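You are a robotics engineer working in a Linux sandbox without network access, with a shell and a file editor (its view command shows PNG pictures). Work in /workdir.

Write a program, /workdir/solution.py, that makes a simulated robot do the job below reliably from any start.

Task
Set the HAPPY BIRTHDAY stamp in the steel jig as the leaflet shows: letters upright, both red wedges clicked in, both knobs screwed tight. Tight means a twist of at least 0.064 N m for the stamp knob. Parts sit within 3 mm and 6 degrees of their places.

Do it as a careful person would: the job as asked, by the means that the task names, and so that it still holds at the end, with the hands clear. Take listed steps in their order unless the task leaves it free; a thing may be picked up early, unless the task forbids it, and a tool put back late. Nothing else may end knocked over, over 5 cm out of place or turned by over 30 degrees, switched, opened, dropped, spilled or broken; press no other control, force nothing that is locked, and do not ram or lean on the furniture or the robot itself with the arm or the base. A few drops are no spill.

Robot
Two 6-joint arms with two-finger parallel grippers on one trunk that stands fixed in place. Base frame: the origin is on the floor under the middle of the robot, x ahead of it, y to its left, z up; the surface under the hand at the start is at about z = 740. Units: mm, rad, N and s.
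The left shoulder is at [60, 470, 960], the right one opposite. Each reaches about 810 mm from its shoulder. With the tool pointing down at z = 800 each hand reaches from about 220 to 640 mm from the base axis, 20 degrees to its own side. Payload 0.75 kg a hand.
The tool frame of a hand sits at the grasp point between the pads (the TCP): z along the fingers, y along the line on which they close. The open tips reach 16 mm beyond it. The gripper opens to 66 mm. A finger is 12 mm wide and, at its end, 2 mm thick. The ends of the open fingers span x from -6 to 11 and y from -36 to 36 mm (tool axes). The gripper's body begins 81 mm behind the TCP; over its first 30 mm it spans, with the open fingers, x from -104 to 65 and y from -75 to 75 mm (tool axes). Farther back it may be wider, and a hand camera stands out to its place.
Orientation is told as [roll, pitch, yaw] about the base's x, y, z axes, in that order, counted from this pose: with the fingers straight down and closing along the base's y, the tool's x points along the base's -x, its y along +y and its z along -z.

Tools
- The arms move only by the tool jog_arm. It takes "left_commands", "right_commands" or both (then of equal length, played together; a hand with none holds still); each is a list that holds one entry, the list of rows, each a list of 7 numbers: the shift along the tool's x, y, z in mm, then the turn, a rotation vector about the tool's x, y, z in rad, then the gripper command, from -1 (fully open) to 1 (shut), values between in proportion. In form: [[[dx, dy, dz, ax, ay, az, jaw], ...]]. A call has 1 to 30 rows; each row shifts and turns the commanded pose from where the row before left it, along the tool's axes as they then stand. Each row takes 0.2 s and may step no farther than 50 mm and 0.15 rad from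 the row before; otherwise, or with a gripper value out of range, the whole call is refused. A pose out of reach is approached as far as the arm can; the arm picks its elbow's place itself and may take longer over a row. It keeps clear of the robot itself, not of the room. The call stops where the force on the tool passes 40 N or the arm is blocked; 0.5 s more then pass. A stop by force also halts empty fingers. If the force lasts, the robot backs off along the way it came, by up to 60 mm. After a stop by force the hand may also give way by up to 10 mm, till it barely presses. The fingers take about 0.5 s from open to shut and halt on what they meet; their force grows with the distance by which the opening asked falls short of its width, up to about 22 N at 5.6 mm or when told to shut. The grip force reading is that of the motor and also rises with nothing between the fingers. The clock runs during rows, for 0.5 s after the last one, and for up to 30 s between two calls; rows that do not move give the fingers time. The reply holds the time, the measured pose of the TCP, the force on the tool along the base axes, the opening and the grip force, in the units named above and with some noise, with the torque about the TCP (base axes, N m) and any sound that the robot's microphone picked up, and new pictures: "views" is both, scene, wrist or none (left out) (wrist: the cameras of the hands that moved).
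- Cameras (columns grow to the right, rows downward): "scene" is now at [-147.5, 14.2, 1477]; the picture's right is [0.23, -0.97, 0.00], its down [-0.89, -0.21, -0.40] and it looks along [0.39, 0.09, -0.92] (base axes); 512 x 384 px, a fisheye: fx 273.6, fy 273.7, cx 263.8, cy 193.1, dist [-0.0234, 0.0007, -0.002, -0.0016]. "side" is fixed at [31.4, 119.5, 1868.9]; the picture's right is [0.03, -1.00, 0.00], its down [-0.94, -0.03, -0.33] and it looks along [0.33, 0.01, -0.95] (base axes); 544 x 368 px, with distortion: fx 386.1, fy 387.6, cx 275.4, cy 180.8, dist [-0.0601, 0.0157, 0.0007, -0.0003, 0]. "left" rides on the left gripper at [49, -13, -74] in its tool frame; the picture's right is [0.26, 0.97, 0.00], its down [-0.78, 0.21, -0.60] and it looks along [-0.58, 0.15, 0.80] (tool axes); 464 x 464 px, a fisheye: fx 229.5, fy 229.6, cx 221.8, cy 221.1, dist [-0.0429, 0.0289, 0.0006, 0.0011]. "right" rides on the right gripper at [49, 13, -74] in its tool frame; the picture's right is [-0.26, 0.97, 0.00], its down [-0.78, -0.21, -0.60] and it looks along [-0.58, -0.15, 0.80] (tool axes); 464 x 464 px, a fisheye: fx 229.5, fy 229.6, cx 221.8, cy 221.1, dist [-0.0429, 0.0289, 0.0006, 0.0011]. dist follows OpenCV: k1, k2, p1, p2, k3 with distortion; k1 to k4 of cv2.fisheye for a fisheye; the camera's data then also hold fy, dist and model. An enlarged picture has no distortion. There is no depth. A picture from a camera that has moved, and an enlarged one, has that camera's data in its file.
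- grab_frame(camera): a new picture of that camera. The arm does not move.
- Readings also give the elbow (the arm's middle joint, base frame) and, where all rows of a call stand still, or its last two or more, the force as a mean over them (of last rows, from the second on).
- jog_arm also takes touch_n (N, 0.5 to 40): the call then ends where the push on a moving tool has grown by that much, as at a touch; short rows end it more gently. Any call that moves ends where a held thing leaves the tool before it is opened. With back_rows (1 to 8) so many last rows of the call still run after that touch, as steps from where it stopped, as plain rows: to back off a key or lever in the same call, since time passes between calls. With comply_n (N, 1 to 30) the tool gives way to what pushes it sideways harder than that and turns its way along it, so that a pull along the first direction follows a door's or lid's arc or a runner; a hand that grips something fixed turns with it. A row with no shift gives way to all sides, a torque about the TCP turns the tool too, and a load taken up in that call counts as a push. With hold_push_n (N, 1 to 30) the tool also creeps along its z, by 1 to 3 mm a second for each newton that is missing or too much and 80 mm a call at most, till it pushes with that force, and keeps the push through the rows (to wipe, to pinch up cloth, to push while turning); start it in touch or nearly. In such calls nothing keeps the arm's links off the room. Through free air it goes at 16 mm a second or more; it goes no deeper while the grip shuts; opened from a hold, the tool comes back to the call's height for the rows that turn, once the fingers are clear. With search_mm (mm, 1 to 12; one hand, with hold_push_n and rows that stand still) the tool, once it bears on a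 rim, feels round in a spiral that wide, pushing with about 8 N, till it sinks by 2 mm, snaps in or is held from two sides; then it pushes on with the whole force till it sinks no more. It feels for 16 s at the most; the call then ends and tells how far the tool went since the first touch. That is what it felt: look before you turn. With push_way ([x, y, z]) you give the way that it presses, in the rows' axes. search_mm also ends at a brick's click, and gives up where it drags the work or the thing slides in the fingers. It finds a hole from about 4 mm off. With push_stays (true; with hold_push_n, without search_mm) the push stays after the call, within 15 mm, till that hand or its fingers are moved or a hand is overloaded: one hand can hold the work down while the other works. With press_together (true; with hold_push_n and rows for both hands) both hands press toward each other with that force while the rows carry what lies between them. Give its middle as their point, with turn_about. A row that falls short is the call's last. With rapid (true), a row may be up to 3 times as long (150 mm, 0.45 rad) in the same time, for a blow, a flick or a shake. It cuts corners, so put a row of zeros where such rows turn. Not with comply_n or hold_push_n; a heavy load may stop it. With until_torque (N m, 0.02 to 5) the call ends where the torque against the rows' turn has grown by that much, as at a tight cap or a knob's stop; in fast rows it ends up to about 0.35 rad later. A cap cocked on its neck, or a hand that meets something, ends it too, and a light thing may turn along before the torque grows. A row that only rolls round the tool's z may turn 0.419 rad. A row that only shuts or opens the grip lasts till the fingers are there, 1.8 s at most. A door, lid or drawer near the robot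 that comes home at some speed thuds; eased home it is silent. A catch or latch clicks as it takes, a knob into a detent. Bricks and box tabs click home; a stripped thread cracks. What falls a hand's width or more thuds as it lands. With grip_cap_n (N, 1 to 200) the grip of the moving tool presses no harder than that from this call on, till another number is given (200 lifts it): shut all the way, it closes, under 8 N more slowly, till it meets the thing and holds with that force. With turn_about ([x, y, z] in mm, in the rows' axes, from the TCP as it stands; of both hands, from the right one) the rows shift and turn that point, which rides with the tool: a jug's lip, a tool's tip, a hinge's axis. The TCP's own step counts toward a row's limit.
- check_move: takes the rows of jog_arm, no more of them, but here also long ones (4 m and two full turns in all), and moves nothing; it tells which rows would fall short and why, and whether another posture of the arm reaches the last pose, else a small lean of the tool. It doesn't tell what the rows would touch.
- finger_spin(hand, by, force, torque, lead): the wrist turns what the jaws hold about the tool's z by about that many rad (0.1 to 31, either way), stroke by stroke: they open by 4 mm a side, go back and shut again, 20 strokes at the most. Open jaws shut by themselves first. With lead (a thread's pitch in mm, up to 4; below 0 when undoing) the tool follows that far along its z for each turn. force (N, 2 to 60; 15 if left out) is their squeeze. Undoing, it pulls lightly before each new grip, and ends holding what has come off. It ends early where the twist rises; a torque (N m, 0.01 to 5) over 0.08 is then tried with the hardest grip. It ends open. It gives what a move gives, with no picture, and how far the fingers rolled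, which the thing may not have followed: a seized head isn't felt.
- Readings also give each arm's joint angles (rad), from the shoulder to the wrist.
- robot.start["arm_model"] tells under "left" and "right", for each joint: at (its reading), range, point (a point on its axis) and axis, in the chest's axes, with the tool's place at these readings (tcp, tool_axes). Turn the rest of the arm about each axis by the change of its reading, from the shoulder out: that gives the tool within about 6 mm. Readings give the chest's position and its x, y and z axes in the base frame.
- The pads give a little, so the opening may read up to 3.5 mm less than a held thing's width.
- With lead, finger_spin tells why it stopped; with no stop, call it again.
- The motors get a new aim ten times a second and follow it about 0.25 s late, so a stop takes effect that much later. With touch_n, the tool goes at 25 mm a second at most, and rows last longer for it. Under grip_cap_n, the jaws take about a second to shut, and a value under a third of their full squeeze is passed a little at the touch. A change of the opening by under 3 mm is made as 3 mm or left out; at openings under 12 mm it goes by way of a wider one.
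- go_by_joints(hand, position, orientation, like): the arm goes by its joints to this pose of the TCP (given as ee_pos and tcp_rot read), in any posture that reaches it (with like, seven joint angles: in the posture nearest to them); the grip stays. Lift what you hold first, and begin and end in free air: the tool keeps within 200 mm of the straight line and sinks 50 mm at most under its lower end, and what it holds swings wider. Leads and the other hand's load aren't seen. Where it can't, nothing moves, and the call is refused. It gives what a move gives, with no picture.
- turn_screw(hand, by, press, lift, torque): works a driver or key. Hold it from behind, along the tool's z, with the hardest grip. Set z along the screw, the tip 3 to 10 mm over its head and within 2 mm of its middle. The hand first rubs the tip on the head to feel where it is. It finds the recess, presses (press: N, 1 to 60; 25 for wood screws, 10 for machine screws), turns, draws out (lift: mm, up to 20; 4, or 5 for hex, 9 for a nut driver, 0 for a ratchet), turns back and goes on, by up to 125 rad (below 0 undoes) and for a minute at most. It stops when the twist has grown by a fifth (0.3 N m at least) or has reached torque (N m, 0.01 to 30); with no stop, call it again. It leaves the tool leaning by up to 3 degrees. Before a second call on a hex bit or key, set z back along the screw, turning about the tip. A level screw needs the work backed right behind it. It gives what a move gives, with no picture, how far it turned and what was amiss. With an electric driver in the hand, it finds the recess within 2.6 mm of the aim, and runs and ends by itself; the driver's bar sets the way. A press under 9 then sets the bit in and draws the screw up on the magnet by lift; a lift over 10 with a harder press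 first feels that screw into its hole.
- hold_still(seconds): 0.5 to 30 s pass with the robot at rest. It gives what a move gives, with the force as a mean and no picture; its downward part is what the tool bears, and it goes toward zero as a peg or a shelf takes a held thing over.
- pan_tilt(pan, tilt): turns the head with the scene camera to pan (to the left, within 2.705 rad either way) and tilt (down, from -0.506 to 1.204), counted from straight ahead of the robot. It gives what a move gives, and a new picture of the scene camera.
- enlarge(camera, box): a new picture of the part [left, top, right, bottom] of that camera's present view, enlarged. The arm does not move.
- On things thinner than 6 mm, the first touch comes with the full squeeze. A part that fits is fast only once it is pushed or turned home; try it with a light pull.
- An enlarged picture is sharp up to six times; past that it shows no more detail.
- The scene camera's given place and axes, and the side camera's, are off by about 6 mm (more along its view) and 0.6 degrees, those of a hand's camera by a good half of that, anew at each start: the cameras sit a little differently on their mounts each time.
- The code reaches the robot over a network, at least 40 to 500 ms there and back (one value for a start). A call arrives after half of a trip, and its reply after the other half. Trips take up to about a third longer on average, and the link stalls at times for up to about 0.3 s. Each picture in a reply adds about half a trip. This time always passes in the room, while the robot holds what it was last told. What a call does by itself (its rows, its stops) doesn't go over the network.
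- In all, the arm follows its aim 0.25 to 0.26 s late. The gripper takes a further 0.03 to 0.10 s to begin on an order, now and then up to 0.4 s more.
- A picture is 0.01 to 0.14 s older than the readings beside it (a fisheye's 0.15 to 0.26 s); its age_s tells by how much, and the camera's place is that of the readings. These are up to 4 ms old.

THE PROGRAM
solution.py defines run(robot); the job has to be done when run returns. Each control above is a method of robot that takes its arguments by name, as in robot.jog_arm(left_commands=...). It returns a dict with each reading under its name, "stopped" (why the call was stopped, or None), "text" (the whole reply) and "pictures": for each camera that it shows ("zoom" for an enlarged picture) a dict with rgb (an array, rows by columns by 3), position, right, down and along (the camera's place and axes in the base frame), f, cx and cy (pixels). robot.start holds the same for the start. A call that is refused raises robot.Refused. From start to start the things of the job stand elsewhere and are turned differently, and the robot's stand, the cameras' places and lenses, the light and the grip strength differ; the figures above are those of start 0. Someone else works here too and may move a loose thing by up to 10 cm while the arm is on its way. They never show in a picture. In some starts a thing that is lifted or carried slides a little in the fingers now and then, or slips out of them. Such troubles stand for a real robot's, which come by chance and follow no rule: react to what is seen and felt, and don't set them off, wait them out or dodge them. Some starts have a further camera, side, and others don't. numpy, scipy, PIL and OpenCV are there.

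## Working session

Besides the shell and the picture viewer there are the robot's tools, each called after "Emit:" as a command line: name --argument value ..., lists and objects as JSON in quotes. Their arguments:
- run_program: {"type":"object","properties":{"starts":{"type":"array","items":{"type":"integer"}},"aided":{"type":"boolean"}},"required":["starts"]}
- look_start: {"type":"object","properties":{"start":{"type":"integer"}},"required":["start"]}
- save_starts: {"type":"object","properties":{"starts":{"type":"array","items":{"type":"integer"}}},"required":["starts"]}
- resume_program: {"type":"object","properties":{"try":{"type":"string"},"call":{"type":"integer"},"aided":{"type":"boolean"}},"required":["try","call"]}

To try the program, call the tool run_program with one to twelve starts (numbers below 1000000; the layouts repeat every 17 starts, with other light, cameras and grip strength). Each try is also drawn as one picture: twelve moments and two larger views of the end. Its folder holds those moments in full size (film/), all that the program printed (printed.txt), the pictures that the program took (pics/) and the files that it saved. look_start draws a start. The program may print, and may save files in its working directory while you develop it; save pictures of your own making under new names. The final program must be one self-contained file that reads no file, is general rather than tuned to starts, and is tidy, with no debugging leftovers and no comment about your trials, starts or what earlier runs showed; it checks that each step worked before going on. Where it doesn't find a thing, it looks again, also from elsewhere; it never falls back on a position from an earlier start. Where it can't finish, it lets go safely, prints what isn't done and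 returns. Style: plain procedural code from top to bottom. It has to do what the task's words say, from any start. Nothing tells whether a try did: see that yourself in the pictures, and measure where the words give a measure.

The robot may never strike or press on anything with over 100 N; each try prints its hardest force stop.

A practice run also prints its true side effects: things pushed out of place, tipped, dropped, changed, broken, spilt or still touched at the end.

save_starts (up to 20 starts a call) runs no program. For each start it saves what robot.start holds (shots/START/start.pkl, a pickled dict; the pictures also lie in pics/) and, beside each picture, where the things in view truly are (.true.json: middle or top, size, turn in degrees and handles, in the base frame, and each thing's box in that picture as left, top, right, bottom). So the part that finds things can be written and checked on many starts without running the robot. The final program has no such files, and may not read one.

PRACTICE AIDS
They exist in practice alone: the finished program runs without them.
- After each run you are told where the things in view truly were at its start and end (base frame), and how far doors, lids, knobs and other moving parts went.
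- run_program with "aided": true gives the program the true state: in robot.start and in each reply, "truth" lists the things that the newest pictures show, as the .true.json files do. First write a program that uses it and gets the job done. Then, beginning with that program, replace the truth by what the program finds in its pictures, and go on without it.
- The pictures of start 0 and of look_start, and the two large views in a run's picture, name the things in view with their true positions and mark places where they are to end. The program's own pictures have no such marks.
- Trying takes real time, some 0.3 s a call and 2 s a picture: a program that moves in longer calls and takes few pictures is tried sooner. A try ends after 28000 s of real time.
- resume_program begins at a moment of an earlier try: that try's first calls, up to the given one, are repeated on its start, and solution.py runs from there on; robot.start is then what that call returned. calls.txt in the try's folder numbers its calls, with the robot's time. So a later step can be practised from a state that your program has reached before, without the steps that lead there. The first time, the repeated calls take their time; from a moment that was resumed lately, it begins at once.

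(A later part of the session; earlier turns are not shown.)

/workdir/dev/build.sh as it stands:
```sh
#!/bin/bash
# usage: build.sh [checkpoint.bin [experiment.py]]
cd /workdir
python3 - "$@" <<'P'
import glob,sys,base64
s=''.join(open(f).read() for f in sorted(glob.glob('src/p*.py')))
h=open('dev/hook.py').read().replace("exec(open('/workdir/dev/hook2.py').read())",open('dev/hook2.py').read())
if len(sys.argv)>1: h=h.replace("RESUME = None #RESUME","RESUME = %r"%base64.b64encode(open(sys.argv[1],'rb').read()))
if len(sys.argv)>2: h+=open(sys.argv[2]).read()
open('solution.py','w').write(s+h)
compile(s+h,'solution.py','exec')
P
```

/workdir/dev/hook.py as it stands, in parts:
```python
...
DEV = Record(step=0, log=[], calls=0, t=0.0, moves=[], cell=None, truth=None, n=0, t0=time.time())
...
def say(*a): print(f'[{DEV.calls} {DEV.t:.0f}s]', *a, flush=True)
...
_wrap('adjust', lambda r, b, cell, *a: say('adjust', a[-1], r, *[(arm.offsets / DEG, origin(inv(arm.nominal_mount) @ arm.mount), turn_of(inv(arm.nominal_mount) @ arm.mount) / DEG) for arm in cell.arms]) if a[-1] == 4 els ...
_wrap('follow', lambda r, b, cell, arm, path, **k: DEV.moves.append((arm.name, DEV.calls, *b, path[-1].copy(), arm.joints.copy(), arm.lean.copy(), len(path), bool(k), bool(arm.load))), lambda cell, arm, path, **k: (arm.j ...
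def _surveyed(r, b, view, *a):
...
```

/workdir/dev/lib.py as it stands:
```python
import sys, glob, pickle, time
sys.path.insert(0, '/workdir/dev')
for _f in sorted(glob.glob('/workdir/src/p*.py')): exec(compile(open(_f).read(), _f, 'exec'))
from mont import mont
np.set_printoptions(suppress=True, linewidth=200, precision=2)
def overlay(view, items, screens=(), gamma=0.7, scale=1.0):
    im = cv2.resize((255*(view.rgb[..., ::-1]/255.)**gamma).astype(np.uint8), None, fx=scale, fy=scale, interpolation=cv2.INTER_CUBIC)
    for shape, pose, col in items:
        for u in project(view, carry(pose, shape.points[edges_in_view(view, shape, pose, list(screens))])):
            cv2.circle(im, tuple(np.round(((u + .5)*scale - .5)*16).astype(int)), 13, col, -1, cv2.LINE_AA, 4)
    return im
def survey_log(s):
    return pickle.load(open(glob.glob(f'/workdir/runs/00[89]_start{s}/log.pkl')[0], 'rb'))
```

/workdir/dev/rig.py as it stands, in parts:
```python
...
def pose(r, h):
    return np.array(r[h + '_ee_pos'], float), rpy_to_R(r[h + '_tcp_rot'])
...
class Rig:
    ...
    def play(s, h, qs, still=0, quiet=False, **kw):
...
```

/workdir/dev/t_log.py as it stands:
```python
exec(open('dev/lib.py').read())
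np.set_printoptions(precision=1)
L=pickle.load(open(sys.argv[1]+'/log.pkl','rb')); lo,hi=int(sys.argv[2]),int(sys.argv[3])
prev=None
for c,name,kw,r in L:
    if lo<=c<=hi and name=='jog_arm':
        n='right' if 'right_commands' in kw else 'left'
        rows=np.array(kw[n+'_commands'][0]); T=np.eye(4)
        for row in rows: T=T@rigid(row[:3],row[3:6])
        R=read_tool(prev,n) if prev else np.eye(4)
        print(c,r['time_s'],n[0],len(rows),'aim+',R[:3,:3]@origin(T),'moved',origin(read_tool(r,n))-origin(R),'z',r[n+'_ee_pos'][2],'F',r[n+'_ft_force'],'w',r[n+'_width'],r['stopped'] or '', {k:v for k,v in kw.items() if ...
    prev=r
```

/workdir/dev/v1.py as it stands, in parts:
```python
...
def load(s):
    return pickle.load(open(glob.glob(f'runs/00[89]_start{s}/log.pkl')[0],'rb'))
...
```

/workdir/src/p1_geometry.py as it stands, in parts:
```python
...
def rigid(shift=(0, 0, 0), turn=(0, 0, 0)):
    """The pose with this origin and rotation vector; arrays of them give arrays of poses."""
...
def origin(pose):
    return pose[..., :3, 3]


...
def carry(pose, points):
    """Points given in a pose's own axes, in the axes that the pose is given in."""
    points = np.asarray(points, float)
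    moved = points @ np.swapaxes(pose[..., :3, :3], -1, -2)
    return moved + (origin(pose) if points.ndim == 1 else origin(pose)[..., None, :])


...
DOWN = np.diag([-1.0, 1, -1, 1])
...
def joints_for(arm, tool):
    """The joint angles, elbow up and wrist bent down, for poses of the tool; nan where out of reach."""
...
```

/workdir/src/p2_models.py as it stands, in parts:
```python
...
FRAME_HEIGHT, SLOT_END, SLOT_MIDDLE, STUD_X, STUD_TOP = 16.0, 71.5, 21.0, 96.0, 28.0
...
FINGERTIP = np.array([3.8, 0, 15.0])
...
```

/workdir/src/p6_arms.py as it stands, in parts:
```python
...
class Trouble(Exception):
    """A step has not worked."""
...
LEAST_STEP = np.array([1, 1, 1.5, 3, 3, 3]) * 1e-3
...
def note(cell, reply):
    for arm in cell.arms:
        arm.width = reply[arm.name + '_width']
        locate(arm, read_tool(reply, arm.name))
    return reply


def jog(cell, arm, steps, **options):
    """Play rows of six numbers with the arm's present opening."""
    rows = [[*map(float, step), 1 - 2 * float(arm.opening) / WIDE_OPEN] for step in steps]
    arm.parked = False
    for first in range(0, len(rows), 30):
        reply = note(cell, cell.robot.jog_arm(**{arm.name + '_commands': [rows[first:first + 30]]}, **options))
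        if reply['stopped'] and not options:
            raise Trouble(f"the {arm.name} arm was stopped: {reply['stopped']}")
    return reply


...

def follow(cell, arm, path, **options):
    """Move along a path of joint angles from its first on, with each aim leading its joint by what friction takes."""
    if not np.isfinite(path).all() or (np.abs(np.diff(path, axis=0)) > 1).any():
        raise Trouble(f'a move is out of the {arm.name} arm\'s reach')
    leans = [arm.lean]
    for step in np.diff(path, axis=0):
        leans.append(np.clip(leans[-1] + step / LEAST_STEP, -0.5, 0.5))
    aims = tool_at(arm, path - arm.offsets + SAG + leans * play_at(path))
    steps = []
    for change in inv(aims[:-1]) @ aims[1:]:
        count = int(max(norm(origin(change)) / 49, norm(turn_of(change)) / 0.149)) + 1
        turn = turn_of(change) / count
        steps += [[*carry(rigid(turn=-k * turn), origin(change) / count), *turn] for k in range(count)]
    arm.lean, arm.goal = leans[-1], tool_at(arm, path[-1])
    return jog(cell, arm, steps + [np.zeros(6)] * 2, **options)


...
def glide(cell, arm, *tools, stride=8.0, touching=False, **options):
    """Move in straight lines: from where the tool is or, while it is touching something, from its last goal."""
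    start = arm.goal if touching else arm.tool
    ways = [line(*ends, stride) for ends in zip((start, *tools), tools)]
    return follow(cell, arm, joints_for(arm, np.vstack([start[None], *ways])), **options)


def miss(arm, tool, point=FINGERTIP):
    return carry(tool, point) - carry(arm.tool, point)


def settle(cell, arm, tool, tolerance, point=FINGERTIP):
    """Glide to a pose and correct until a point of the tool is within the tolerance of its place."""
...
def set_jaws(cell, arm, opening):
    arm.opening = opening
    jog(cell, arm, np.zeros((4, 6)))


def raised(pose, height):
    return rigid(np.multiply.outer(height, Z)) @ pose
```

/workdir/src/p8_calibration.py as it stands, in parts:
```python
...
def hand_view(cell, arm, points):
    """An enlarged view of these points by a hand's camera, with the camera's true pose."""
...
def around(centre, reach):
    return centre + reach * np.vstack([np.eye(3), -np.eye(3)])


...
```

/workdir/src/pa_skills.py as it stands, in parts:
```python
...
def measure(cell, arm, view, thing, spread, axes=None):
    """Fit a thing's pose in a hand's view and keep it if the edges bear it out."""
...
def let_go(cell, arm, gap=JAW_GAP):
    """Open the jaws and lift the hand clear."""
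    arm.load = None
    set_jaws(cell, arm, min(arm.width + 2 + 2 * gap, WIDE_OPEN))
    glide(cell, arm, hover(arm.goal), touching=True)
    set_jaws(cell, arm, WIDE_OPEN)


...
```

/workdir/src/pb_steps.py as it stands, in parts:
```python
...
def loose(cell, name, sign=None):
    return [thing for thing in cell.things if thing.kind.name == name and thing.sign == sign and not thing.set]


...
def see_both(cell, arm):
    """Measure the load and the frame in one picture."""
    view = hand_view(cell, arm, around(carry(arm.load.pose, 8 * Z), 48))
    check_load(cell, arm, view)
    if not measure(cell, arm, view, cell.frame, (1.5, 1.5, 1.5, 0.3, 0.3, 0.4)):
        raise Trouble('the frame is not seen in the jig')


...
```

```bash
cd /workdir && python3 - <<'P'
s=open('src/p6_arms.py').read()
s=s.replace('''def follow(cell, arm, path, **options):
    """Move along a path of joint angles from its first on, with each aim leading its joint by what friction takes."""
''','''def follow(cell, arm, path, lead=0.5, **options):
    """Move along a path of joint angles from its first on, each aim leading its joint by a share of the play."""
''')
s=s.replace("leans.append(np.clip(leans[-1] + step / LEAST_STEP, -0.5, 0.5))","leans.append(np.clip(leans[-1] + step / LEAST_STEP, -lead, lead))")
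s=s.replace('''def miss(arm''','''def ease(cell, arm):
    """Take the push off a hand that bears on something."""
    follow(cell, arm, np.array([joints_for(arm, arm.goal), arm.joints]), lead=0)


def miss(arm''')
open('src/p6_arms.py','w').write(s)
s=open('src/pa_skills.py').read()
s=s.replace('''    arm.load = None
    set_jaws(cell, arm, min(arm.width + 2''','''    ease(cell, arm)
    arm.load = None
    set_jaws(cell, arm, min(arm.width + 2''')
open('src/pa_skills.py','w').write(s)
P
sed -i "s/_wrap('follow', lambda r, b, cell, arm, path, \*\*k/_wrap('follow', lambda r, b, cell, arm, path, *a, **k/; s/lambda cell, arm, path, \*\*k: (arm.joints/lambda cell, arm, path, *a, **k: (arm.joints/" dev/hook.py
cat > dev/x_knob3.py <<'E'

def experiment(cell):
    frame = cell.frame
    arm = cell.arms[1]; knob = arm.load
    grasp = inv(arm.hold)
    base = frame.pose @ rigid((STUD_X, 0, 0))
    q6 = joints_for(arm, base @ rigid(23 * Z) @ grasp)[5]
    def arc(a, b, h0, h1):
        n = int(abs(b - a) / 0.13) + 2
        return base @ rigid(np.linspace(h0, h1, n)[:, None] * Z, (q6 - np.linspace(a, b, n))[:, None] * Z) @ grasp
    def turn(*a):
        return follow(cell, arm, np.vstack([joints_for(arm, arm.goal), joints_for(arm, arc(*a))]))
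    glide(cell, arm, raised(arm.tool, 6))
    turn(arm.joints[5], -1.57, 36, 36)
    see_both(cell, arm)
    base = frame.pose @ rigid((STUD_X, 0, 0)); grasp = inv(arm.hold)
    settle(cell, arm, arc(-1.57, -1.57, 31, 31)[0], 1.0, origin(arm.hold))
    glide(cell, arm, arc(-1.57, -1.57, 21, 21)[0], stride=2)
    say('knob in frame', origin(inv(frame.pose) @ knob.pose))
    h = 22
    for k in range(24):
        r = turn(-1.57, 1.57, h, h - 0.7)
        say('   turned: miss', miss(arm, arm.goal), (arm.joints - joints_for(arm, arm.goal)) * 1e3, r['right_moment'], r['right_ft_force'], arm.width)
        ease(cell, arm)
        arm.load = None
        set_jaws(cell, arm, 40)
        turn(1.57, -1.57, h, h)
        view = hand_view(cell, arm, around(carry(knob.pose, 12 * Z), 48))
        measure(cell, arm, view, knob, (1, 1, 2, 1, 1, 1))
        measure(cell, arm, view, frame, (1.5, 1.5, 1.5, 0.3, 0.3, 0.4))
        p = origin(inv(frame.pose) @ knob.pose)
        say('STROKE', k, 'knob in frame', p, 'tool miss', miss(arm, arm.goal))
        base = frame.pose @ rigid((STUD_X, 0, 0)); h = p[2]
        if h < 17.2: break
        settle(cell, arm, arc(-1.57, -1.57, h, h)[0], 1.3)
        set_jaws(cell, arm, 0)
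        if arm.width < 20: break
E
dev/build.sh runs/014_start0/ck0158_50.bin dev/x_knob3.py
```

```text
(no output)
```

Emit:
resume_program --try "014_start0" --call 158

```text
start 0: the program ran to its end; ended at 597 s after 116 calls; force stops 0; side effects: stamp knob0 is still touched; picture: runs/017_start0/film.png
truly, at the start (base frame, mm): stamp frame middle [587.0, -183.0, 754.0], turned -84.0 degrees; flower stamp middle [552.0, 87.0, 758.0], turned 15.0 degrees; letter h stamp middle [320.0, -451.0, 758.0], turned -106.0 degrees; letter a stamp middle [310.0, -364.0, 758.0], turned -36.0 degrees; letter p stamp middle [341.0, -79.0, 758.0], turned -2.0 degrees; letter p stamp middle [457.0, 260.0, 758.0], turned -176.0 degrees; letter y stamp middle [511.0, 238.0, 758.0], turned -146.0 degrees; flower stamp middle [476.0, -264.0, 758.0], turned 123.0 degrees; letter b stamp middle [419.0, -237.0, 758.0], turned 132.0 degrees; letter i stamp middle [612.0, 127.0, 758.0], turned 81.0 degrees; letter r stamp middle [651.0, 182.0, 758.0], turned -177.0 degrees; letter t stamp middle [404.0, 212.0, 758.0], turned 139.0 degrees; letter h stamp middle [390.0, 154.0, 758.0], turned -175.0 degrees; letter d stamp middle [642.0, 353.0, 758.0], turned 180.0 degrees; letter a stamp middle [535.0, -1.0, 758.0], turned -170.0 degrees; letter y stamp middle [608.0, 50.0, 758.0], turned 114.0 degrees
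truly, at the end (base frame, mm): stamp frame middle [449.0, -34.0, 771.0], turned -90.0 degrees; flower stamp middle [552.0, 87.0, 758.0], turned 15.0 degrees; letter h stamp middle [320.0, -451.0, 758.0], turned -106.0 degrees; letter a stamp middle [310.0, -364.0, 758.0], turned -36.0 degrees; letter p stamp middle [341.0, -79.0, 758.0], turned -2.0 degrees; letter p stamp middle [457.0, 260.0, 758.0], turned -176.0 degrees; letter y stamp middle [511.0, 238.0, 758.0], turned -146.0 degrees; flower stamp middle [476.0, -264.0, 758.0], turned 123.0 degrees; letter b stamp middle [419.0, -237.0, 758.0], turned 132.0 degrees; letter i stamp middle [612.0, 127.0, 758.0], turned 81.0 degrees; letter r stamp middle [651.0, 182.0, 758.0], turned -177.0 degrees; letter t stamp middle [404.0, 212.0, 758.0], turned 139.0 degrees; letter h stamp middle [390.0, 154.0, 758.0], turned -175.0 degrees; letter d stamp middle [642.0, 353.0, 758.0], turned 180.0 degrees; letter a stamp middle [535.0, -1.0, 758.0], turned -170.0 degrees; letter y stamp middle [608.0, 50.0, 758.0], turned 114.0 degrees
 0.46 -0.64  0.3 ]
[248 534s]    turned: miss [ 0.56 -0.28  0.22] [ 2.91  1.92 -2.94 -4.81  4.15 -2.26] [-0.22, 0.21, 0.1] [12.3, 11.4, -1.2] 26.4
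[252 544s]   fit r knob share 0.89 [ 0.81 -0.15 -0.6 ] [-0.01  0.01 -0.17] z 25.4 w 40.6
[252 544s]   fit r frame share 0.80 [ 0.43 -0.15  0.03] [0.07 0.06 0.23] z 8.1 w 40.6
[252 544s] STROKE 9 knob in frame [96.55 -0.26 18.32] tool miss [-0.52 -0.64  0.49]
[255 553s]    turned: miss [ 1.52 -0.92 -1.21] [ 4.42 -3.04  1.32 -3.2   2.72  0.69] [-0.21, 0.19, 0.07] [12.9, 12.4, -0.1] 26.4
[259 563s]   fit r knob share 0.85 [ 0.17  0.09 -0.66] [ 0.02  0.01 -0.19] z 24.8 w 40.6
[259 563s]   fit r frame share 0.79 [ 0.13  0.06 -0.13] [ 0.02 -0.04  0.02] z 8.0 w 40.6
[259 563s] STROKE 10 knob in frame [96.51 -0.25 17.83] tool miss [ 0.07 -0.85 -1.41]
[264 575s]    turned: miss [ 0.9  -0.98  0.62] [ 3.65  1.4  -0.48 -2.89 -0.04  7.22] [-0.17, 0.3, 0.11] [12.0, 12.3, -3.6] 26.4
[268 584s]   fit r knob share 0.87 [-0.13  1.01 -0.67] [-0.02 -0.02 -0.35] z 24.1 w 40.6
[268 584s]   fit r frame share 0.76 [-0.18  1.02 -0.13] [ 0.03 -0.01  0.04] z 7.9 w 40.6
[268 584s] STROKE 11 knob in frame [96.53 -0.24 17.33] tool miss [ 0.14 -2.63  0.53]
[272 590s]     settle 4 [0.52 0.73 0.85] [ 0.24  0.1  -0.11]
[274 596s] REPLY jog_arm {} stopped in row 20 (right hand): the held thing left the tool; the commanded pose is now the measured one ['stopped in row 20 (right hand): the held thing left the tool; the commanded pose is now the measured one']
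Traceback (most recent call last):
  File "solution.py", line 1536, in run
    _run(_Spy(robot))
    ~~~~^^^^^^^^^^^^^
  File "solution.py", line 1429, in run
    attempt(cell, *step)
    ~~~~~~~^^^^^^^^^^^^^
  File "solution.py", line 1508, in attempt
    experiment(cell); raise SystemError('experiment over')
    ~~~~~~~~~~^^^^^^
  File "solution.py", line 1565, in experiment
    r = turn(-1.57, 1.57, h, h - 0.7)
  File "solution.py", line 1555, in turn
    return follow(cell, arm, np.vstack([joints_for(arm, arm.goal), joints_for(arm, arc(*a))]))
  File "solution.py", line 1457, in g
    r = f(*a, **k)
  File "solution.py", line 727, in follow
    return jog(cell, arm, steps + [np.zeros(6)] * 2, **options)
  File "solution.py", line 704, in jog
    raise Trouble(f"the {arm.name} arm was stopped: {reply['stopped']}")
<run_path>.Trouble: the right arm was stopped: stopped in row 20 (right hand): the held thing left the tool; the commanded pose is now the measured one
[274 596s] end; real 138 s
```

```bash
cd /workdir && grep -v " fit r frame" runs/017_start0/printed.txt | cut -c1-200 | head -50
```

```text
[162 323s]   fit r knobH share 0.86 [ 0.9  -0.1   0.18] [0.06 0.19 0.19] z 41.2 w 26.7
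[167 330s]     settle 5 [ 0.81  0.36 -0.36] [ 0.06 -0.17  0.23]
[168 333s] knob in frame [96.52  1.17 23.29]
[169 339s]    turned: miss [-0.88 -0.06 -1.24] [-1.55 -0.52 -3.53  1.43  2.65 -1.82] [-0.34, 0.2, 0.08] [12.5, 12.3, -4.7] 26.7
[173 348s]   fit r knob share 0.88 [ 0.13 -0.19 -1.06] [-0.31  0.2  -0.34] z 29.8 w 39.7
[173 348s] STROKE 0 knob in frame [96.43  0.04 22.41] tool miss [-0.25 -1.72 -2.54]
[178 355s]     settle 5 [-0.99 -1.47 -0.51] [-0.28  0.26  0.01]
[180 364s]    turned: miss [-0.65  0.69 -0.07] [-1.38 -0.54  0.77 -1.2  -1.16 -5.92] [-0.27, 0.2, 0.1] [12.5, 10.7, -3.8] 26.4
[184 373s]   fit r knob share 0.88 [ 0.11  0.64 -0.47] [-0.01 -0.   -0.14] z 29.3 w 40.3
[184 373s] STROKE 1 knob in frame [96.48 -0.11 22.  ] tool miss [-0.   -2.13 -0.74]
[189 380s]     settle 5 [-0.79 -0.27 -0.68] [-0.15  0.04  0.04]
[191 388s]    turned: miss [-0.41  0.15 -1.7 ] [ -0.14   5.29 -16.19  -1.64  20.33  -3.99] [-0.27, 0.22, 0.08] [9.9, 8.4, -0.3] 26.4
[195 397s]   fit r knob share 0.93 [ 0.12 -0.13 -0.7 ] [ 0.01 -0.03  0.67] z 28.6 w 40.3
[195 397s] STROKE 2 knob in frame [96.44 -0.11 21.6 ] tool miss [-1.55 -3.12 -1.93]
[198 407s]    turned: miss [-0.08  0.18 -1.7 ] [  0.86   5.24 -16.12  -3.33  21.63   5.22] [-0.15, 0.22, 0.08] [11.9, 10.5, 0.0] 26.4
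[202 416s]   fit r knob share 0.86 [ 0.12 -0.4  -0.54] [-0.01 -0.03  0.13] z 28.1 w 39.4
[202 416s] STROKE 3 knob in frame [96.51 -0.14 21.09] tool miss [-0.46  0.4  -0.9 ]
[205 426s]    turned: miss [ 0.22 -0.69 -0.9 ] [  0.04   8.47 -19.22   3.13  22.42  -7.66] [0.03, 0.08, 0.04] [9.9, 8.5, -2.6] 26.4
[209 435s]   fit r knob share 0.89 [ 0.04  0.15 -0.23] [0.04 0.02 0.12] z 27.9 w 39.4
[209 435s] STROKE 4 knob in frame [96.47 -0.18 20.67] tool miss [-0.5  -1.16 -1.33]
[213 446s]    turned: miss [ 0.63  0.04 -0.65] [-0.99  0.02 -2.27  4.46  5.95 -3.44] [-0.19, 0.26, 0.02] [11.1, 11.2, -2.3] 26.4
[217 457s]   fit r knob share 0.88 [-0.11 -0.15 -0.98] [-0.03  0.02 -0.07] z 26.9 w 40.6
[217 457s] STROKE 5 knob in frame [96.56 -0.19 20.22] tool miss [ 0.18 -1.95  0.01]
[222 469s]    turned: miss [ 1.07 -0.75  0.88] [ 2.27  5.22 -6.67  0.36  8.09 -1.28] [-0.2, 0.26, 0.06] [11.3, 11.5, -2.8] 26.4
[226 479s]   fit r knob share 0.88 [0.02 0.48 0.08] [ 0.02 -0.   -0.31] z 27.0 w 40.6
[226 479s] STROKE 6 knob in frame [96.53 -0.23 19.75] tool miss [ 0.25 -1.91  1.13]
[231 492s]    turned: miss [ 1.48 -0.42 -0.24] [ 2.36 -2.45  3.81  0.21 -0.24 -3.14] [0.21, -0.12, 0.05] [6.5, 6.1, -0.7] 26.4
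[235 502s]   fit r knob share 0.85 [-0.12 -0.07 -1.  ] [-0.08  0.02 -0.11] z 26.0 w 40.6
[235 502s] STROKE 7 knob in frame [96.58 -0.21 19.08] tool miss [ 2.08 -0.35  3.06]
[239 508s]     settle 4 [-0.2  -0.01 -0.35] [ 0.18  0.03 -0.02]
[241 516s]    turned: miss [ 0.7   0.39 -1.91] [ 0.94 -3.86  0.38 -1.78  5.84 -3.69] [0.16, -0.2, 0.02] [-5.8, -4.1, -5.6] 26.4
[245 525s]   fit r knob share 0.86 [-0.75 -0.81  0.04] [ 0.08 -0.    0.09] z 26.0 w 40.6
[245 525s] STROKE 8 knob in frame [96.55 -0.24 18.85] tool miss [ 0.46 -0.64  0.3 ]
[248 534s]    turned: miss [ 0.56 -0.28  0.22] [ 2.91  1.92 -2.94 -4.81  4.15 -2.26] [-0.22, 0.21, 0.1] [12.3, 11.4, -1.2] 26.4
[252 544s]   fit r knob share 0.89 [ 0.81 -0.15 -0.6 ] [-0.01  0.01 -0.17] z 25.4 w 40.6
[252 544s] STROKE 9 knob in frame [96.55 -0.26 18.32] tool miss [-0.52 -0.64  0.49]
[255 553s]    turned: miss [ 1.52 -0.92 -1.21] [ 4.42 -3.04  1.32 -3.2   2.72  0.69] [-0.21, 0.19, 0.07] [12.9, 12.4, -0.1] 26.4
[259 563s]   fit r knob share 0.85 [ 0.17  0.09 -0.66] [ 0.02  0.01 -0.19] z 24.8 w 40.6
[259 563s] STROKE 10 knob in frame [96.51 -0.25 17.83] tool miss [ 0.07 -0.85 -1.41]
[264 575s]    turned: miss [ 0.9  -0.98  0.62] [ 3.65  1.4  -0.48 -2.89 -0.04  7.22] [-0.17, 0.3, 0.11] [12.0, 12.3, -3.6] 26.4
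[268 584s]   fit r knob share 0.87 [-0.13  1.01 -0.67] [-0.02 -0.02 -0.35] z 24.1 w 40.6
[268 584s] STROKE 11 knob in frame [96.53 -0.24 17.33] tool miss [ 0.14 -2.63  0.53]
[272 590s]     settle 4 [0.52 0.73 0.85] [ 0.24  0.1  -0.11]
[274 596s] REPLY jog_arm {} stopped in row 20 (right hand): the held thing left the tool; the commanded pose is now the measured one ['stopped in row 20 (right hand): the held thing left the tool; the
Traceback (most recent call last):
  File "solution.py", line 1536, in run
    _run(_Spy(robot))
    ~~~~^^^^^^^^^^^^^
  File "solution.py", line 1429, in run
    attempt(cell, *step)
```

```bash
cd /workdir && python3 dev/t_log.py runs/017_start0 258 275; python3 - <<'P'
import pickle
L=pickle.load(open('/workdir/runs/017_start0/log.pkl','rb'))
print(L[-1][3])
P
```

```text
258 562.6 r 28 aim+ [-5.   9.   8.7] moved [-5.3  7.9  0.8] z 815.1 F [8.3, 7.6, -5.1] w 40.6  
260 564.2 r 3 aim+ [ -3.4  -6.3 -22.7] moved [ 0.5 -2.7 -3.6] z 811.5 F [-5.4, -2.9, 1.9] w 40.6  
261 565.5 r 3 aim+ [-0.2  4.9  4. ] moved [-0.1  2.3  3.8] z 815.3 F [-11.2, -9.6, 1.0] w 40.6  
262 566.9 r 3 aim+ [-0.9 -2.  -5.2] moved [-0.6  0.5 -3. ] z 812.3 F [2.1, 1.9, 3.5] w 40.6  
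263 568.6 r 4 aim+ [0. 0. 0.] moved [-0.7 -0.3 -0.9] z 811.4 F [5.5, 4.3, 7.9] w 26.4  
264 574.8 r 28 aim+ [12.4 -5.3 20. ] moved [ 7.4 -7.  -0.1] z 811.3 F [12.0, 12.3, -3.6] w 26.4  
265 576.1 r 3 aim+ [-3.3  0.4 -9.6] moved [-0.1  0.   0.1] z 811.4 F [0.9, 0.2, -0.4] w 26.4  
266 577.8 r 4 aim+ [0. 0. 0.] moved [0.  0.3 0.1] z 811.5 F [1.5, 1.2, -1.0] w 40.6  
267 584.2 r 28 aim+ [-5.6  9.  10.6] moved [-6.3  8.8  1. ] z 812.5 F [13.4, 11.3, -4.7] w 40.6  
269 585.9 r 3 aim+ [ 1.7 -3.5 -0.1] moved [ 0.7 -2.7 -0.5] z 812.0 F [12.3, 12.6, -4.3] w 40.6  
270 587.2 r 3 aim+ [ -5.8   0.4 -17.8] moved [-0.6  0.9  1.8] z 813.8 F [-11.0, -10.5, 1.2] w 40.6  
271 588.5 r 3 aim+ [1.2 1.6 8.7] moved [-1.5  0.4 -3.6] z 810.2 F [10.3, 8.5, -1.1] w 40.6  
272 589.8 r 3 aim+ [ 2.9 -0.1  1.7] moved [ 0.8 -0.6  1.1] z 811.3 F [-4.9, -4.1, -3.4] w 40.6  
273 591.5 r 4 aim+ [0. 0. 0.] moved [0.2 0.  1.2] z 812.5 F [-4.0, -4.7, 0.1] w 26.4  
274 596.5 r 28 aim+ [ 9.  -7.9  7.1] moved [14.  -3.2  5. ] z 817.5 F [-4.4, -2.2, -1.4] w 0.0 stopped in row 20 (right hand): the held thing left the tool; the commanded pose is now the measured one 
{'stopped': 'stopped in row 20 (right hand): the held thing left the tool; the commanded pose is now the measured one', 'time_s': 596.5, 'left_ee_pos': [252.4, 480.8, 1001.2], 'left_tcp_rot': [-0.002, -0.002, -0.007], 'left_ft_force': [-1.1, -0.1, -0.3], 'left_moment': [-0.03, -0.01, -0.02], 'left_width': 66.1, 'left_grasp_force': 0.0, 'left_joint angles': [-0.058, -0.543, 0.0, 2.269, 0.002, 1.414, -0.065], 'left_elbow': [-44.0, 464.1, 1247.9], 'right_ee_pos': [463.8, -126.8, 817.5], 'right_tcp_rot': [-0.004, -0.007, 0.035], 'right_ft_force': [-4.4, -2.2, -1.4], 'right_moment': [0.03, -0.11, -0.04], 'right_width': 0.0, 'right_grasp_force': 15.4, 'right_joint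 angles': [0.707, 0.775, 0.0, 1.192, -0.005, 1.173, 0.674], 'right_elbow': [252.0, -306.1, 1132.9], "right joints allow a turn about the tool's z of": [2.269, -3.665], 'chest position': [-0.1, -0.0, 960.1], 'chest axes': [[1.0, 0.0, 0.0], [0.0, 1.0, 0.0], [0.0, 0.0, 1.0]], 'head pan, tilt': [0.002, 0.869], 'stopped in row 20 (right hand)': 'the held thing left the tool; the commanded pose is now the measured one'}
```

View /workdir/runs/017_start0/film.png

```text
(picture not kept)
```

```bash
cd /workdir && python3 - <<'P'
import pickle
for m in pickle.load(open('/workdir/runs/017_start0/moves.pkl','rb'))[-8:]: print(m[1],m[6])
P
cat > dev/x_knob4.py <<'E'

def experiment(cell):
    frame = cell.frame
    arm = cell.arms[1]; knob = min(loose(cell, 'knob'), key=lambda t: -t.pose[2, 3])
    DEV.calls = 258
    note(cell, cell.robot.hold_still(seconds=0.5))
    arm.lean = np.array([0.5, -0.5, 0.5, -0.5, -0.5, -0.5]); arm.goal = arm.tool; arm.opening = 40
    grasp = rigid((0, 0, 33)) @ DOWN @ rigid(-FINGERTIP)
    base = frame.pose @ rigid((STUD_X, 0, 0))
    q6 = joints_for(arm, base @ rigid(23 * Z) @ grasp)[5]
    def arc(a, b, h0, h1, step=0.13):
        n = int(abs(b - a) / step) + 2
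        return base @ rigid(np.linspace(h0, h1, n)[:, None] * Z, (q6 - np.linspace(a, b, n))[:, None] * Z) @ grasp
    def turn(*a, **k):
        return follow(cell, arm, np.vstack([joints_for(arm, arm.goal), joints_for(arm, arc(*a))]), **k)
    h = 17.5
    for k in range(6):
        settle(cell, arm, arc(-1.57, -1.57, h, h)[0], 1.3)
        set_jaws(cell, arm, 0)
        if arm.width < 20: break
        r = turn(-1.57, 1.2, h, h - 0.5, 0.1, until_torque=0.12)
        at = arm.joints[5]
        say('   turned to', at, 'miss', miss(arm, arc(at, at, h, h)[0]), r['right_moment'], r['right_ft_force'], arm.width)
        say('   ', [note(cell, cell.robot.hold_still(seconds=0.5))['right_moment'][2] for _ in range(4)])
        if r['stopped']:
            arm.goal = arm.tool; arm.lean = np.zeros(6)
        else: ease(cell, arm)
        set_jaws(cell, arm, 40)
        turn(at, -1.57, h, h)
        view = hand_view(cell, arm, around(carry(knob.pose, 12 * Z), 48))
        measure(cell, arm, view, knob, (1, 1, 2, 1, 1, 1))
        measure(cell, arm, view, frame, (1.5, 1.5, 1.5, 1.3, 1.3, 0.4))
        p = origin(inv(frame.pose) @ knob.pose)
        say('STROKE', k, 'knob in frame', p, 'tool miss', miss(arm, arm.goal))
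        base = frame.pose @ rigid((STUD_X, 0, 0))
E
dev/build.sh runs/017_start0/ck0274_*.bin dev/x_knob4.py
```

```text
262 [-0.05552778  0.5         0.5         0.5        -0.5         0.5       ]
264 [-0.5        -0.5         0.5        -0.19126839 -0.5         0.5       ]
265 [0. 0. 0. 0. 0. 0.]
267 [ 0.38729535 -0.5         0.5         0.5        -0.5        -0.5       ]
269 [-0.5 -0.5  0.5 -0.5 -0.5 -0.5]
270 [ 0.44545976  0.5        -0.5         0.5         0.5         0.35817619]
271 [ 0.4263638 -0.1286083  0.5        0.5       -0.5        0.5      ]
272 [ 0.28614604  0.01161367 -0.5        -0.5         0.5        -0.5       ]
```

Emit:
resume_program --try "017_start0" --call 258

```text
start 0: the program ran to its end; ended at 602 s after 22 calls; force stops 0; side effects: stamp knob0 is still touched; picture: runs/018_start0/film.png
truly, at the start (base frame, mm): stamp frame middle [587.0, -183.0, 754.0], turned -84.0 degrees; flower stamp middle [552.0, 87.0, 758.0], turned 15.0 degrees; letter h stamp middle [320.0, -451.0, 758.0], turned -106.0 degrees; letter a stamp middle [310.0, -364.0, 758.0], turned -36.0 degrees; letter p stamp middle [341.0, -79.0, 758.0], turned -2.0 degrees; letter p stamp middle [457.0, 260.0, 758.0], turned -176.0 degrees; letter y stamp middle [511.0, 238.0, 758.0], turned -146.0 degrees; flower stamp middle [476.0, -264.0, 758.0], turned 123.0 degrees; letter b stamp middle [419.0, -237.0, 758.0], turned 132.0 degrees; letter i stamp middle [612.0, 127.0, 758.0], turned 81.0 degrees; letter r stamp middle [651.0, 182.0, 758.0], turned -177.0 degrees; letter t stamp middle [404.0, 212.0, 758.0], turned 139.0 degrees; letter h stamp middle [390.0, 154.0, 758.0], turned -175.0 degrees; letter d stamp middle [642.0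, 353.0, 758.0], turned 180.0 degrees; letter a stamp middle [535.0, -1.0, 758.0], turned -170.0 degrees; letter y stamp middle [608.0, 50.0, 758.0], turned 114.0 degrees
truly, at the end (base frame, mm): stamp frame middle [452.0, -33.0, 762.0], turned -90.0 degrees; flower stamp middle [552.0, 87.0, 758.0], turned 15.0 degrees; letter h stamp middle [320.0, -451.0, 758.0], turned -106.0 degrees; letter a stamp middle [310.0, -364.0, 758.0], turned -36.0 degrees; letter p stamp middle [341.0, -79.0, 758.0], turned -2.0 degrees; letter p stamp middle [457.0, 260.0, 758.0], turned -176.0 degrees; letter y stamp middle [511.0, 238.0, 758.0], turned -146.0 degrees; flower stamp middle [476.0, -264.0, 758.0], turned 123.0 degrees; letter b stamp middle [419.0, -237.0, 758.0], turned 132.0 degrees; letter i stamp middle [612.0, 127.0, 758.0], turned 81.0 degrees; letter r stamp middle [651.0, 182.0, 758.0], turned -177.0 degrees; letter t stamp middle [404.0, 212.0, 758.0], turned 139.0 degrees; letter h stamp middle [390.0, 154.0, 758.0], turned -175.0 degrees; letter d stamp middle [642.0, 353.0, 758.0], turned 180.0 degrees; letter a stamp middle [535.0, -1.0, 758.0], turned -170.0 degrees; letter y stamp middle [608.0, 50.0, 758.0], turned 114.0 degrees
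[264 577s]    turned to 1.1962681076007955 miss [-0.01  0.59  0.41] [-0.19, 0.37, 0.02] [9.9, 8.7, -3.2] 26.4
[268 582s]     [0.01, 0.03, 0.02, 0.0]
[272 590s]   fit r knob share 0.88 [ 0.05 -0.2   0.3 ] [0.02 0.04 0.51] z 24.4 w 40.6
[272 590s]   fit r frame share 0.74 [-0.05 -0.09  0.26] [ 0.17 -0.13  0.07] z 8.2 w 40.6
[272 590s] STROKE 0 knob in frame [96.62 -0.27 17.65] tool miss [-0.85 -1.13  1.23]
[275 596s] REPLY jog_arm {'until_torque': 0.12} stopped in row 6 (right hand): the torque grew by the amount asked; the commanded pose is now the measured one ['stopped in row 6 (right hand): the torque grew by the amount asked; the commanded pose is now the measured one']
[276 597s]    turned to -1.1657306593485146 miss [ 0.54  1.47 -0.52] [-0.13, -0.05, -0.11] [1.1, 0.5, -0.2] 26.4
[280 602s]     [-0.12, -0.11, -0.06, -0.13]
Traceback (most recent call last):
  File "solution.py", line 1536, in run
    _run(_Spy(robot))
    ~~~~^^^^^^^^^^^^^
  File "solution.py", line 1429, in run
    attempt(cell, *step)
    ~~~~~~~^^^^^^^^^^^^^
  File "solution.py", line 1508, in attempt
    experiment(cell); raise SystemError('experiment over')
    ~~~~~~~~~~^^^^^^
  File "solution.py", line 1570, in experiment
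    else: ease(cell, arm)
          ~~~~^^^^^^^^^^^
  File "solution.py", line 746, in ease
    follow(cell, arm, np.array([joints_for(arm, arm.goal), arm.joints]), lead=0)
    ~~~~~~^^^^^^^^^^^^^^^^^^^^^^^^^^^^^^^^^^^^^^^^^^^^^^^^^^^^^^^^^^^^^^^^^^^^^^
  File "solution.py", line 1457, in g
    r = f(*a, **k)
  File "solution.py", line 716, in follow
    raise Trouble(f'a move is out of the {arm.name} arm\'s reach')
<run_path>.Trouble: a move is out of the right arm's reach
[280 602s] end; real 101 s
```

```bash
cd /workdir && cat runs/018_start0/printed.txt | cut -c1-260 | head -40;  python3 dev/t_log.py runs/018_start0 258 300
```

```text
[264 577s]    turned to 1.1962681076007955 miss [-0.01  0.59  0.41] [-0.19, 0.37, 0.02] [9.9, 8.7, -3.2] 26.4
[268 582s]     [0.01, 0.03, 0.02, 0.0]
[272 590s]   fit r knob share 0.88 [ 0.05 -0.2   0.3 ] [0.02 0.04 0.51] z 24.4 w 40.6
[272 590s]   fit r frame share 0.74 [-0.05 -0.09  0.26] [ 0.17 -0.13  0.07] z 8.2 w 40.6
[272 590s] STROKE 0 knob in frame [96.62 -0.27 17.65] tool miss [-0.85 -1.13  1.23]
[275 596s] REPLY jog_arm {'until_torque': 0.12} stopped in row 6 (right hand): the torque grew by the amount asked; the commanded pose is now the measured one ['stopped in row 6 (right hand): the torque grew by the amount asked; the commanded pose is now the m
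[276 597s]    turned to -1.1657306593485146 miss [ 0.54  1.47 -0.52] [-0.13, -0.05, -0.11] [1.1, 0.5, -0.2] 26.4
[280 602s]     [-0.12, -0.11, -0.06, -0.13]
Traceback (most recent call last):
  File "solution.py", line 1536, in run
    _run(_Spy(robot))
    ~~~~^^^^^^^^^^^^^
  File "solution.py", line 1429, in run
    attempt(cell, *step)
    ~~~~~~~^^^^^^^^^^^^^
  File "solution.py", line 1508, in attempt
    experiment(cell); raise SystemError('experiment over')
    ~~~~~~~~~~^^^^^^
  File "solution.py", line 1570, in experiment
    else: ease(cell, arm)
          ~~~~^^^^^^^^^^^
  File "solution.py", line 746, in ease
    follow(cell, arm, np.array([joints_for(arm, arm.goal), arm.joints]), lead=0)
    ~~~~~~^^^^^^^^^^^^^^^^^^^^^^^^^^^^^^^^^^^^^^^^^^^^^^^^^^^^^^^^^^^^^^^^^^^^^^
  File "solution.py", line 1457, in g
    r = f(*a, **k)
  File "solution.py", line 716, in follow
    raise Trouble(f'a move is out of the {arm.name} arm\'s reach')
<run_path>.Trouble: a move is out of the right arm's reach
[280 602s] end; real 101 s
260 565.1 r 3 aim+ [ -1.3  -2.6 -21.8] moved [ 1.3 -0.9 -1.7] z 813.4 F [-8.4, -7.8, 2.4] w 40.6  
261 566.4 r 3 aim+ [-0.3  0.7 -1.8] moved [ 0.2  0.4 -1.2] z 812.2 F [-5.4, -6.6, 3.3] w 40.6  
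262 568.2 r 4 aim+ [0. 0. 0.] moved [-0.6  0.3 -0.2] z 812.0 F [-4.9, -4.4, 5.9] w 26.4  
263 576.1 r 30 aim+ [ 8.9 -4.5 17.5] moved [ 6.  -5.6 -1.2] z 810.8 F [11.1, 10.6, -2.5] w 26.4  {'until_torque': 0.12}
264 577.0 r 1 aim+ [0. 0. 0.] moved [ 0.  -0.1  0.1] z 810.9 F [9.9, 8.7, -3.2] w 26.4  {'until_torque': 0.12}
269 583.0 r 3 aim+ [-2.4 -1.1 -8.6] moved [-0.1  0.1 -0.1] z 811.2 F [-0.5, 0.6, -0.8] w 26.4  
270 584.7 r 4 aim+ [0. 0. 0.] moved [0.9 0.5 0.7] z 811.9 F [-6.4, -5.8, -1.4] w 40.6  
271 590.5 r 25 aim+ [-4.8  7.4  9.3] moved [-5.4  5.7 -1.5] z 810.4 F [9.9, 8.2, -5.6] w 40.6  
273 592.2 r 3 aim+ [-0.4 -1.9  1.2] moved [-1.9 -1.9  1.3] z 811.7 F [12.6, 11.6, -4.1] w 40.6  
274 593.9 r 4 aim+ [0. 0. 0.] moved [ 0.  -0.4  0.7] z 812.4 F [10.8, 9.7, -0.1] w 26.4  
275 596.0 r 30 aim+ [ 6.7 -5.9 -0.7] moved [ 1.6  0.5 -0.4] z 812.0 F [1.0, 1.2, 0.3] w 26.4 stopped in row 6 (right hand): the torque grew by the amount asked; the commanded pose is now the measured one {'until_torque': 0.12}
276 596.9 r 1 aim+ [0. 0. 0.] moved [0. 0. 0.] z 812.0 F [1.1, 0.5, -0.2] w 26.4  {'until_torque': 0.12}
```

```bash
cd /workdir && python3 - <<'P'
s=open('src/p6_arms.py').read()
s=s.replace('''        if reply['stopped'] and not options:
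            raise Trouble(f"the {arm.name} arm was stopped: {reply['stopped']}")
    return reply
''','''        if reply['stopped']:
            arm.lean, arm.goal = np.zeros(6), arm.tool
            if not options:
                raise Trouble(f"the {arm.name} arm was stopped: {reply['stopped']}")
            break
    return reply
''')
open('src/p6_arms.py','w').write(s)
s=open('dev/x_knob4.py').read()
s=s[:s.index("    for k in range(6):")]+'''    settle(cell, arm, arc(-1.57, -1.57, h, h)[0], 1.3)
    set_jaws(cell, arm, 0)
    r = turn(-1.57, 1.0, h, h - 0.5, 0.1)
    h -= 0.5; at = 1.0
    def step(d):
        r = jog(cell, arm, [[0, 0, 0, 0, 0, d], np.zeros(6)])
        ms = [r['right_moment'][2]] + [note(cell, cell.robot.hold_still(seconds=0.5))['right_moment'][2] for _ in range(2)]
        a = arm.joints[5]
        m = miss(arm, arc(a, a, h, h)[0])
        say('at %.3f' % a, 'M %.3f' % np.mean(ms), m, r['right_ft_force'], arm.width)
        return np.mean(ms), norm(m[:2])
    for k in range(30):
        m, d = step(0.04)
        if m > 0.45 or d > 4: break
    for k in range(10):
        m, d = step(-0.025)
        if d > 5: break
'''
open('dev/x_knob5.py','w').write(s)
P
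dev/build.sh runs/017_start0/ck0274_*.bin dev/x_knob5.py
```

```text
(no output)
```

Emit:
resume_program --try "017_start0" --call 258

```text
start 0: the program ran to its end; ended at 715 s after 125 calls; force stops 0; side effects: stamp knob0 is still touched; picture: runs/019_start0/film.png
truly, at the start (base frame, mm): stamp frame middle [587.0, -183.0, 754.0], turned -84.0 degrees; flower stamp middle [552.0, 87.0, 758.0], turned 15.0 degrees; letter h stamp middle [320.0, -451.0, 758.0], turned -106.0 degrees; letter a stamp middle [310.0, -364.0, 758.0], turned -36.0 degrees; letter p stamp middle [341.0, -79.0, 758.0], turned -2.0 degrees; letter p stamp middle [457.0, 260.0, 758.0], turned -176.0 degrees; letter y stamp middle [511.0, 238.0, 758.0], turned -146.0 degrees; flower stamp middle [476.0, -264.0, 758.0], turned 123.0 degrees; letter b stamp middle [419.0, -237.0, 758.0], turned 132.0 degrees; letter i stamp middle [612.0, 127.0, 758.0], turned 81.0 degrees; letter r stamp middle [651.0, 182.0, 758.0], turned -177.0 degrees; letter t stamp middle [404.0, 212.0, 758.0], turned 139.0 degrees; letter h stamp middle [390.0, 154.0, 758.0], turned -175.0 degrees; letter d stamp middle [642.0, 353.0, 758.0], turned 180.0 degrees; letter a stamp middle [535.0, -1.0, 758.0], turned -170.0 degrees; letter y stamp middle [608.0, 50.0, 758.0], turned 114.0 degrees
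truly, at the end (base frame, mm): stamp frame middle [453.0, -32.0, 767.0], turned -90.0 degrees; flower stamp middle [552.0, 87.0, 758.0], turned 15.0 degrees; letter h stamp middle [320.0, -451.0, 758.0], turned -106.0 degrees; letter a stamp middle [310.0, -364.0, 758.0], turned -36.0 degrees; letter p stamp middle [341.0, -79.0, 758.0], turned -2.0 degrees; letter p stamp middle [457.0, 260.0, 758.0], turned -176.0 degrees; letter y stamp middle [511.0, 238.0, 758.0], turned -146.0 degrees; flower stamp middle [476.0, -264.0, 758.0], turned 123.0 degrees; letter b stamp middle [419.0, -237.0, 758.0], turned 132.0 degrees; letter i stamp middle [612.0, 127.0, 758.0], turned 81.0 degrees; letter r stamp middle [651.0, 182.0, 758.0], turned -177.0 degrees; letter t stamp middle [404.0, 212.0, 758.0], turned 139.0 degrees; letter h stamp middle [390.0, 154.0, 758.0], turned -175.0 degrees; letter d stamp middle [642.0, 353.0, 758.0], turned 180.0 degrees; letter a stamp middle [535.0, -1.0, 758.0], turned -170.0 degrees; letter y stamp middle [608.0, 50.0, 758.0], turned 114.0 degrees
17s] at 1.465 M 0.147 [-0.42 -0.13 -3.18] [-4.6, -4.0, -4.4] 26.4
[302 620s] at 1.510 M 0.120 [-0.47 -0.14 -2.97] [5.4, 4.2, -0.4] 26.4
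[305 624s] at 1.545 M 0.200 [-0.55 -0.15 -3.18] [-4.8, -3.3, -2.0] 26.4
[308 627s] at 1.582 M 0.220 [-0.66 -0.13 -3.37] [-5.8, -4.1, -3.1] 26.4
[311 631s] at 1.627 M 0.133 [-0.7  -0.11 -3.26] [5.9, 5.1, -0.9] 26.4
[314 634s] at 1.662 M 0.203 [-0.81 -0.01 -3.67] [-4.2, -4.2, -3.1] 26.4
[317 638s] at 1.699 M 0.280 [-0.9   0.03 -3.96] [-4.9, -3.8, -3.3] 26.4
[320 641s] at 1.731 M 0.330 [-1.31  0.27 -4.15] [-5.9, -5.6, -1.6] 26.4
[323 645s] at 1.772 M 0.387 [-1.54  0.72 -4.04] [-2.9, -4.4, -1.2] 26.7
[326 648s] at 1.816 M 0.367 [-1.69  0.97 -4.12] [-2.8, -5.0, -1.2] 26.7
[329 652s] at 1.855 M 0.337 [-1.83  0.9  -4.33] [-4.1, -4.2, -1.7] 26.7
[332 655s] at 1.899 M 0.303 [-1.85  0.87 -4.31] [-3.7, -3.9, -1.6] 26.7
[335 659s] at 1.938 M 0.290 [-1.82  0.72 -4.2 ] [-4.9, -3.8, -2.2] 26.7
[338 662s] at 1.984 M 0.250 [-1.88  0.56 -4.41] [-3.5, -4.3, -2.6] 26.7
[341 666s] at 2.025 M 0.217 [-1.91 -0.09 -5.31] [-8.5, -8.1, -2.5] 26.7
[344 670s] at 2.062 M 0.197 [-1.87 -0.63 -5.21] [0.7, 1.2, 0.5] 26.7
[347 673s] at 2.100 M 0.327 [-1.61 -0.86 -5.71] [-9.6, -8.3, -2.5] 26.7
[350 676s] at 2.139 M 0.317 [-1.68 -1.28 -4.81] [-2.6, -1.7, -0.4] 26.7
[353 680s] at 2.171 M 0.410 [-1.61 -1.63 -4.92] [-2.9, -3.4, -1.5] 26.7
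[356 684s] at 2.171 M 0.137 [-1.81 -1.73 -5.22] [-10.3, -9.0, -2.5] 26.7
[359 687s] at 2.156 M -0.070 [-1.66 -1.74 -4.73] [4.4, 5.0, 1.9] 26.7
[362 690s] at 2.140 M -0.097 [-1.6  -2.03 -6.03] [-12.8, -8.9, -3.3] 26.7
[365 694s] at 2.109 M -0.093 [-1.61 -2.37 -5.55] [3.3, 4.0, 1.8] 26.7
[368 697s] at 2.082 M -0.107 [-1.59 -2.65 -6.46] [-12.8, -10.6, -2.5] 26.7
[371 701s] at 2.062 M -0.147 [-1.41 -2.6  -6.14] [4.8, 4.8, 1.0] 26.7
[374 704s] at 2.037 M -0.120 [-1.32 -2.68 -6.44] [-9.4, -7.1, -3.0] 26.7
[377 708s] at 2.016 M -0.163 [-1.27 -2.76 -6.24] [2.3, 2.0, 0.6] 26.7
[380 712s] at 1.990 M -0.127 [-1.24 -2.63 -6.94] [-14.1, -9.4, -2.7] 26.7
[383 715s] at 1.953 M -0.130 [-1.21 -2.65 -6.77] [0.8, 1.6, 2.0] 26.7
Traceback (most recent call last):
  File "solution.py", line 1539, in run
    _run(_Spy(robot))
    ~~~~^^^^^^^^^^^^^
  File "solution.py", line 1432, in run
    attempt(cell, *step)
    ~~~~~~~^^^^^^^^^^^^^
  File "solution.py", line 1511, in attempt
    experiment(cell); raise SystemError('experiment over')
                      ^^^^^^^^^^^^^^^^^^^^^^^^^^^^^^^^^^^^
SystemError: experiment over
[383 715s] end; real 57 s
```

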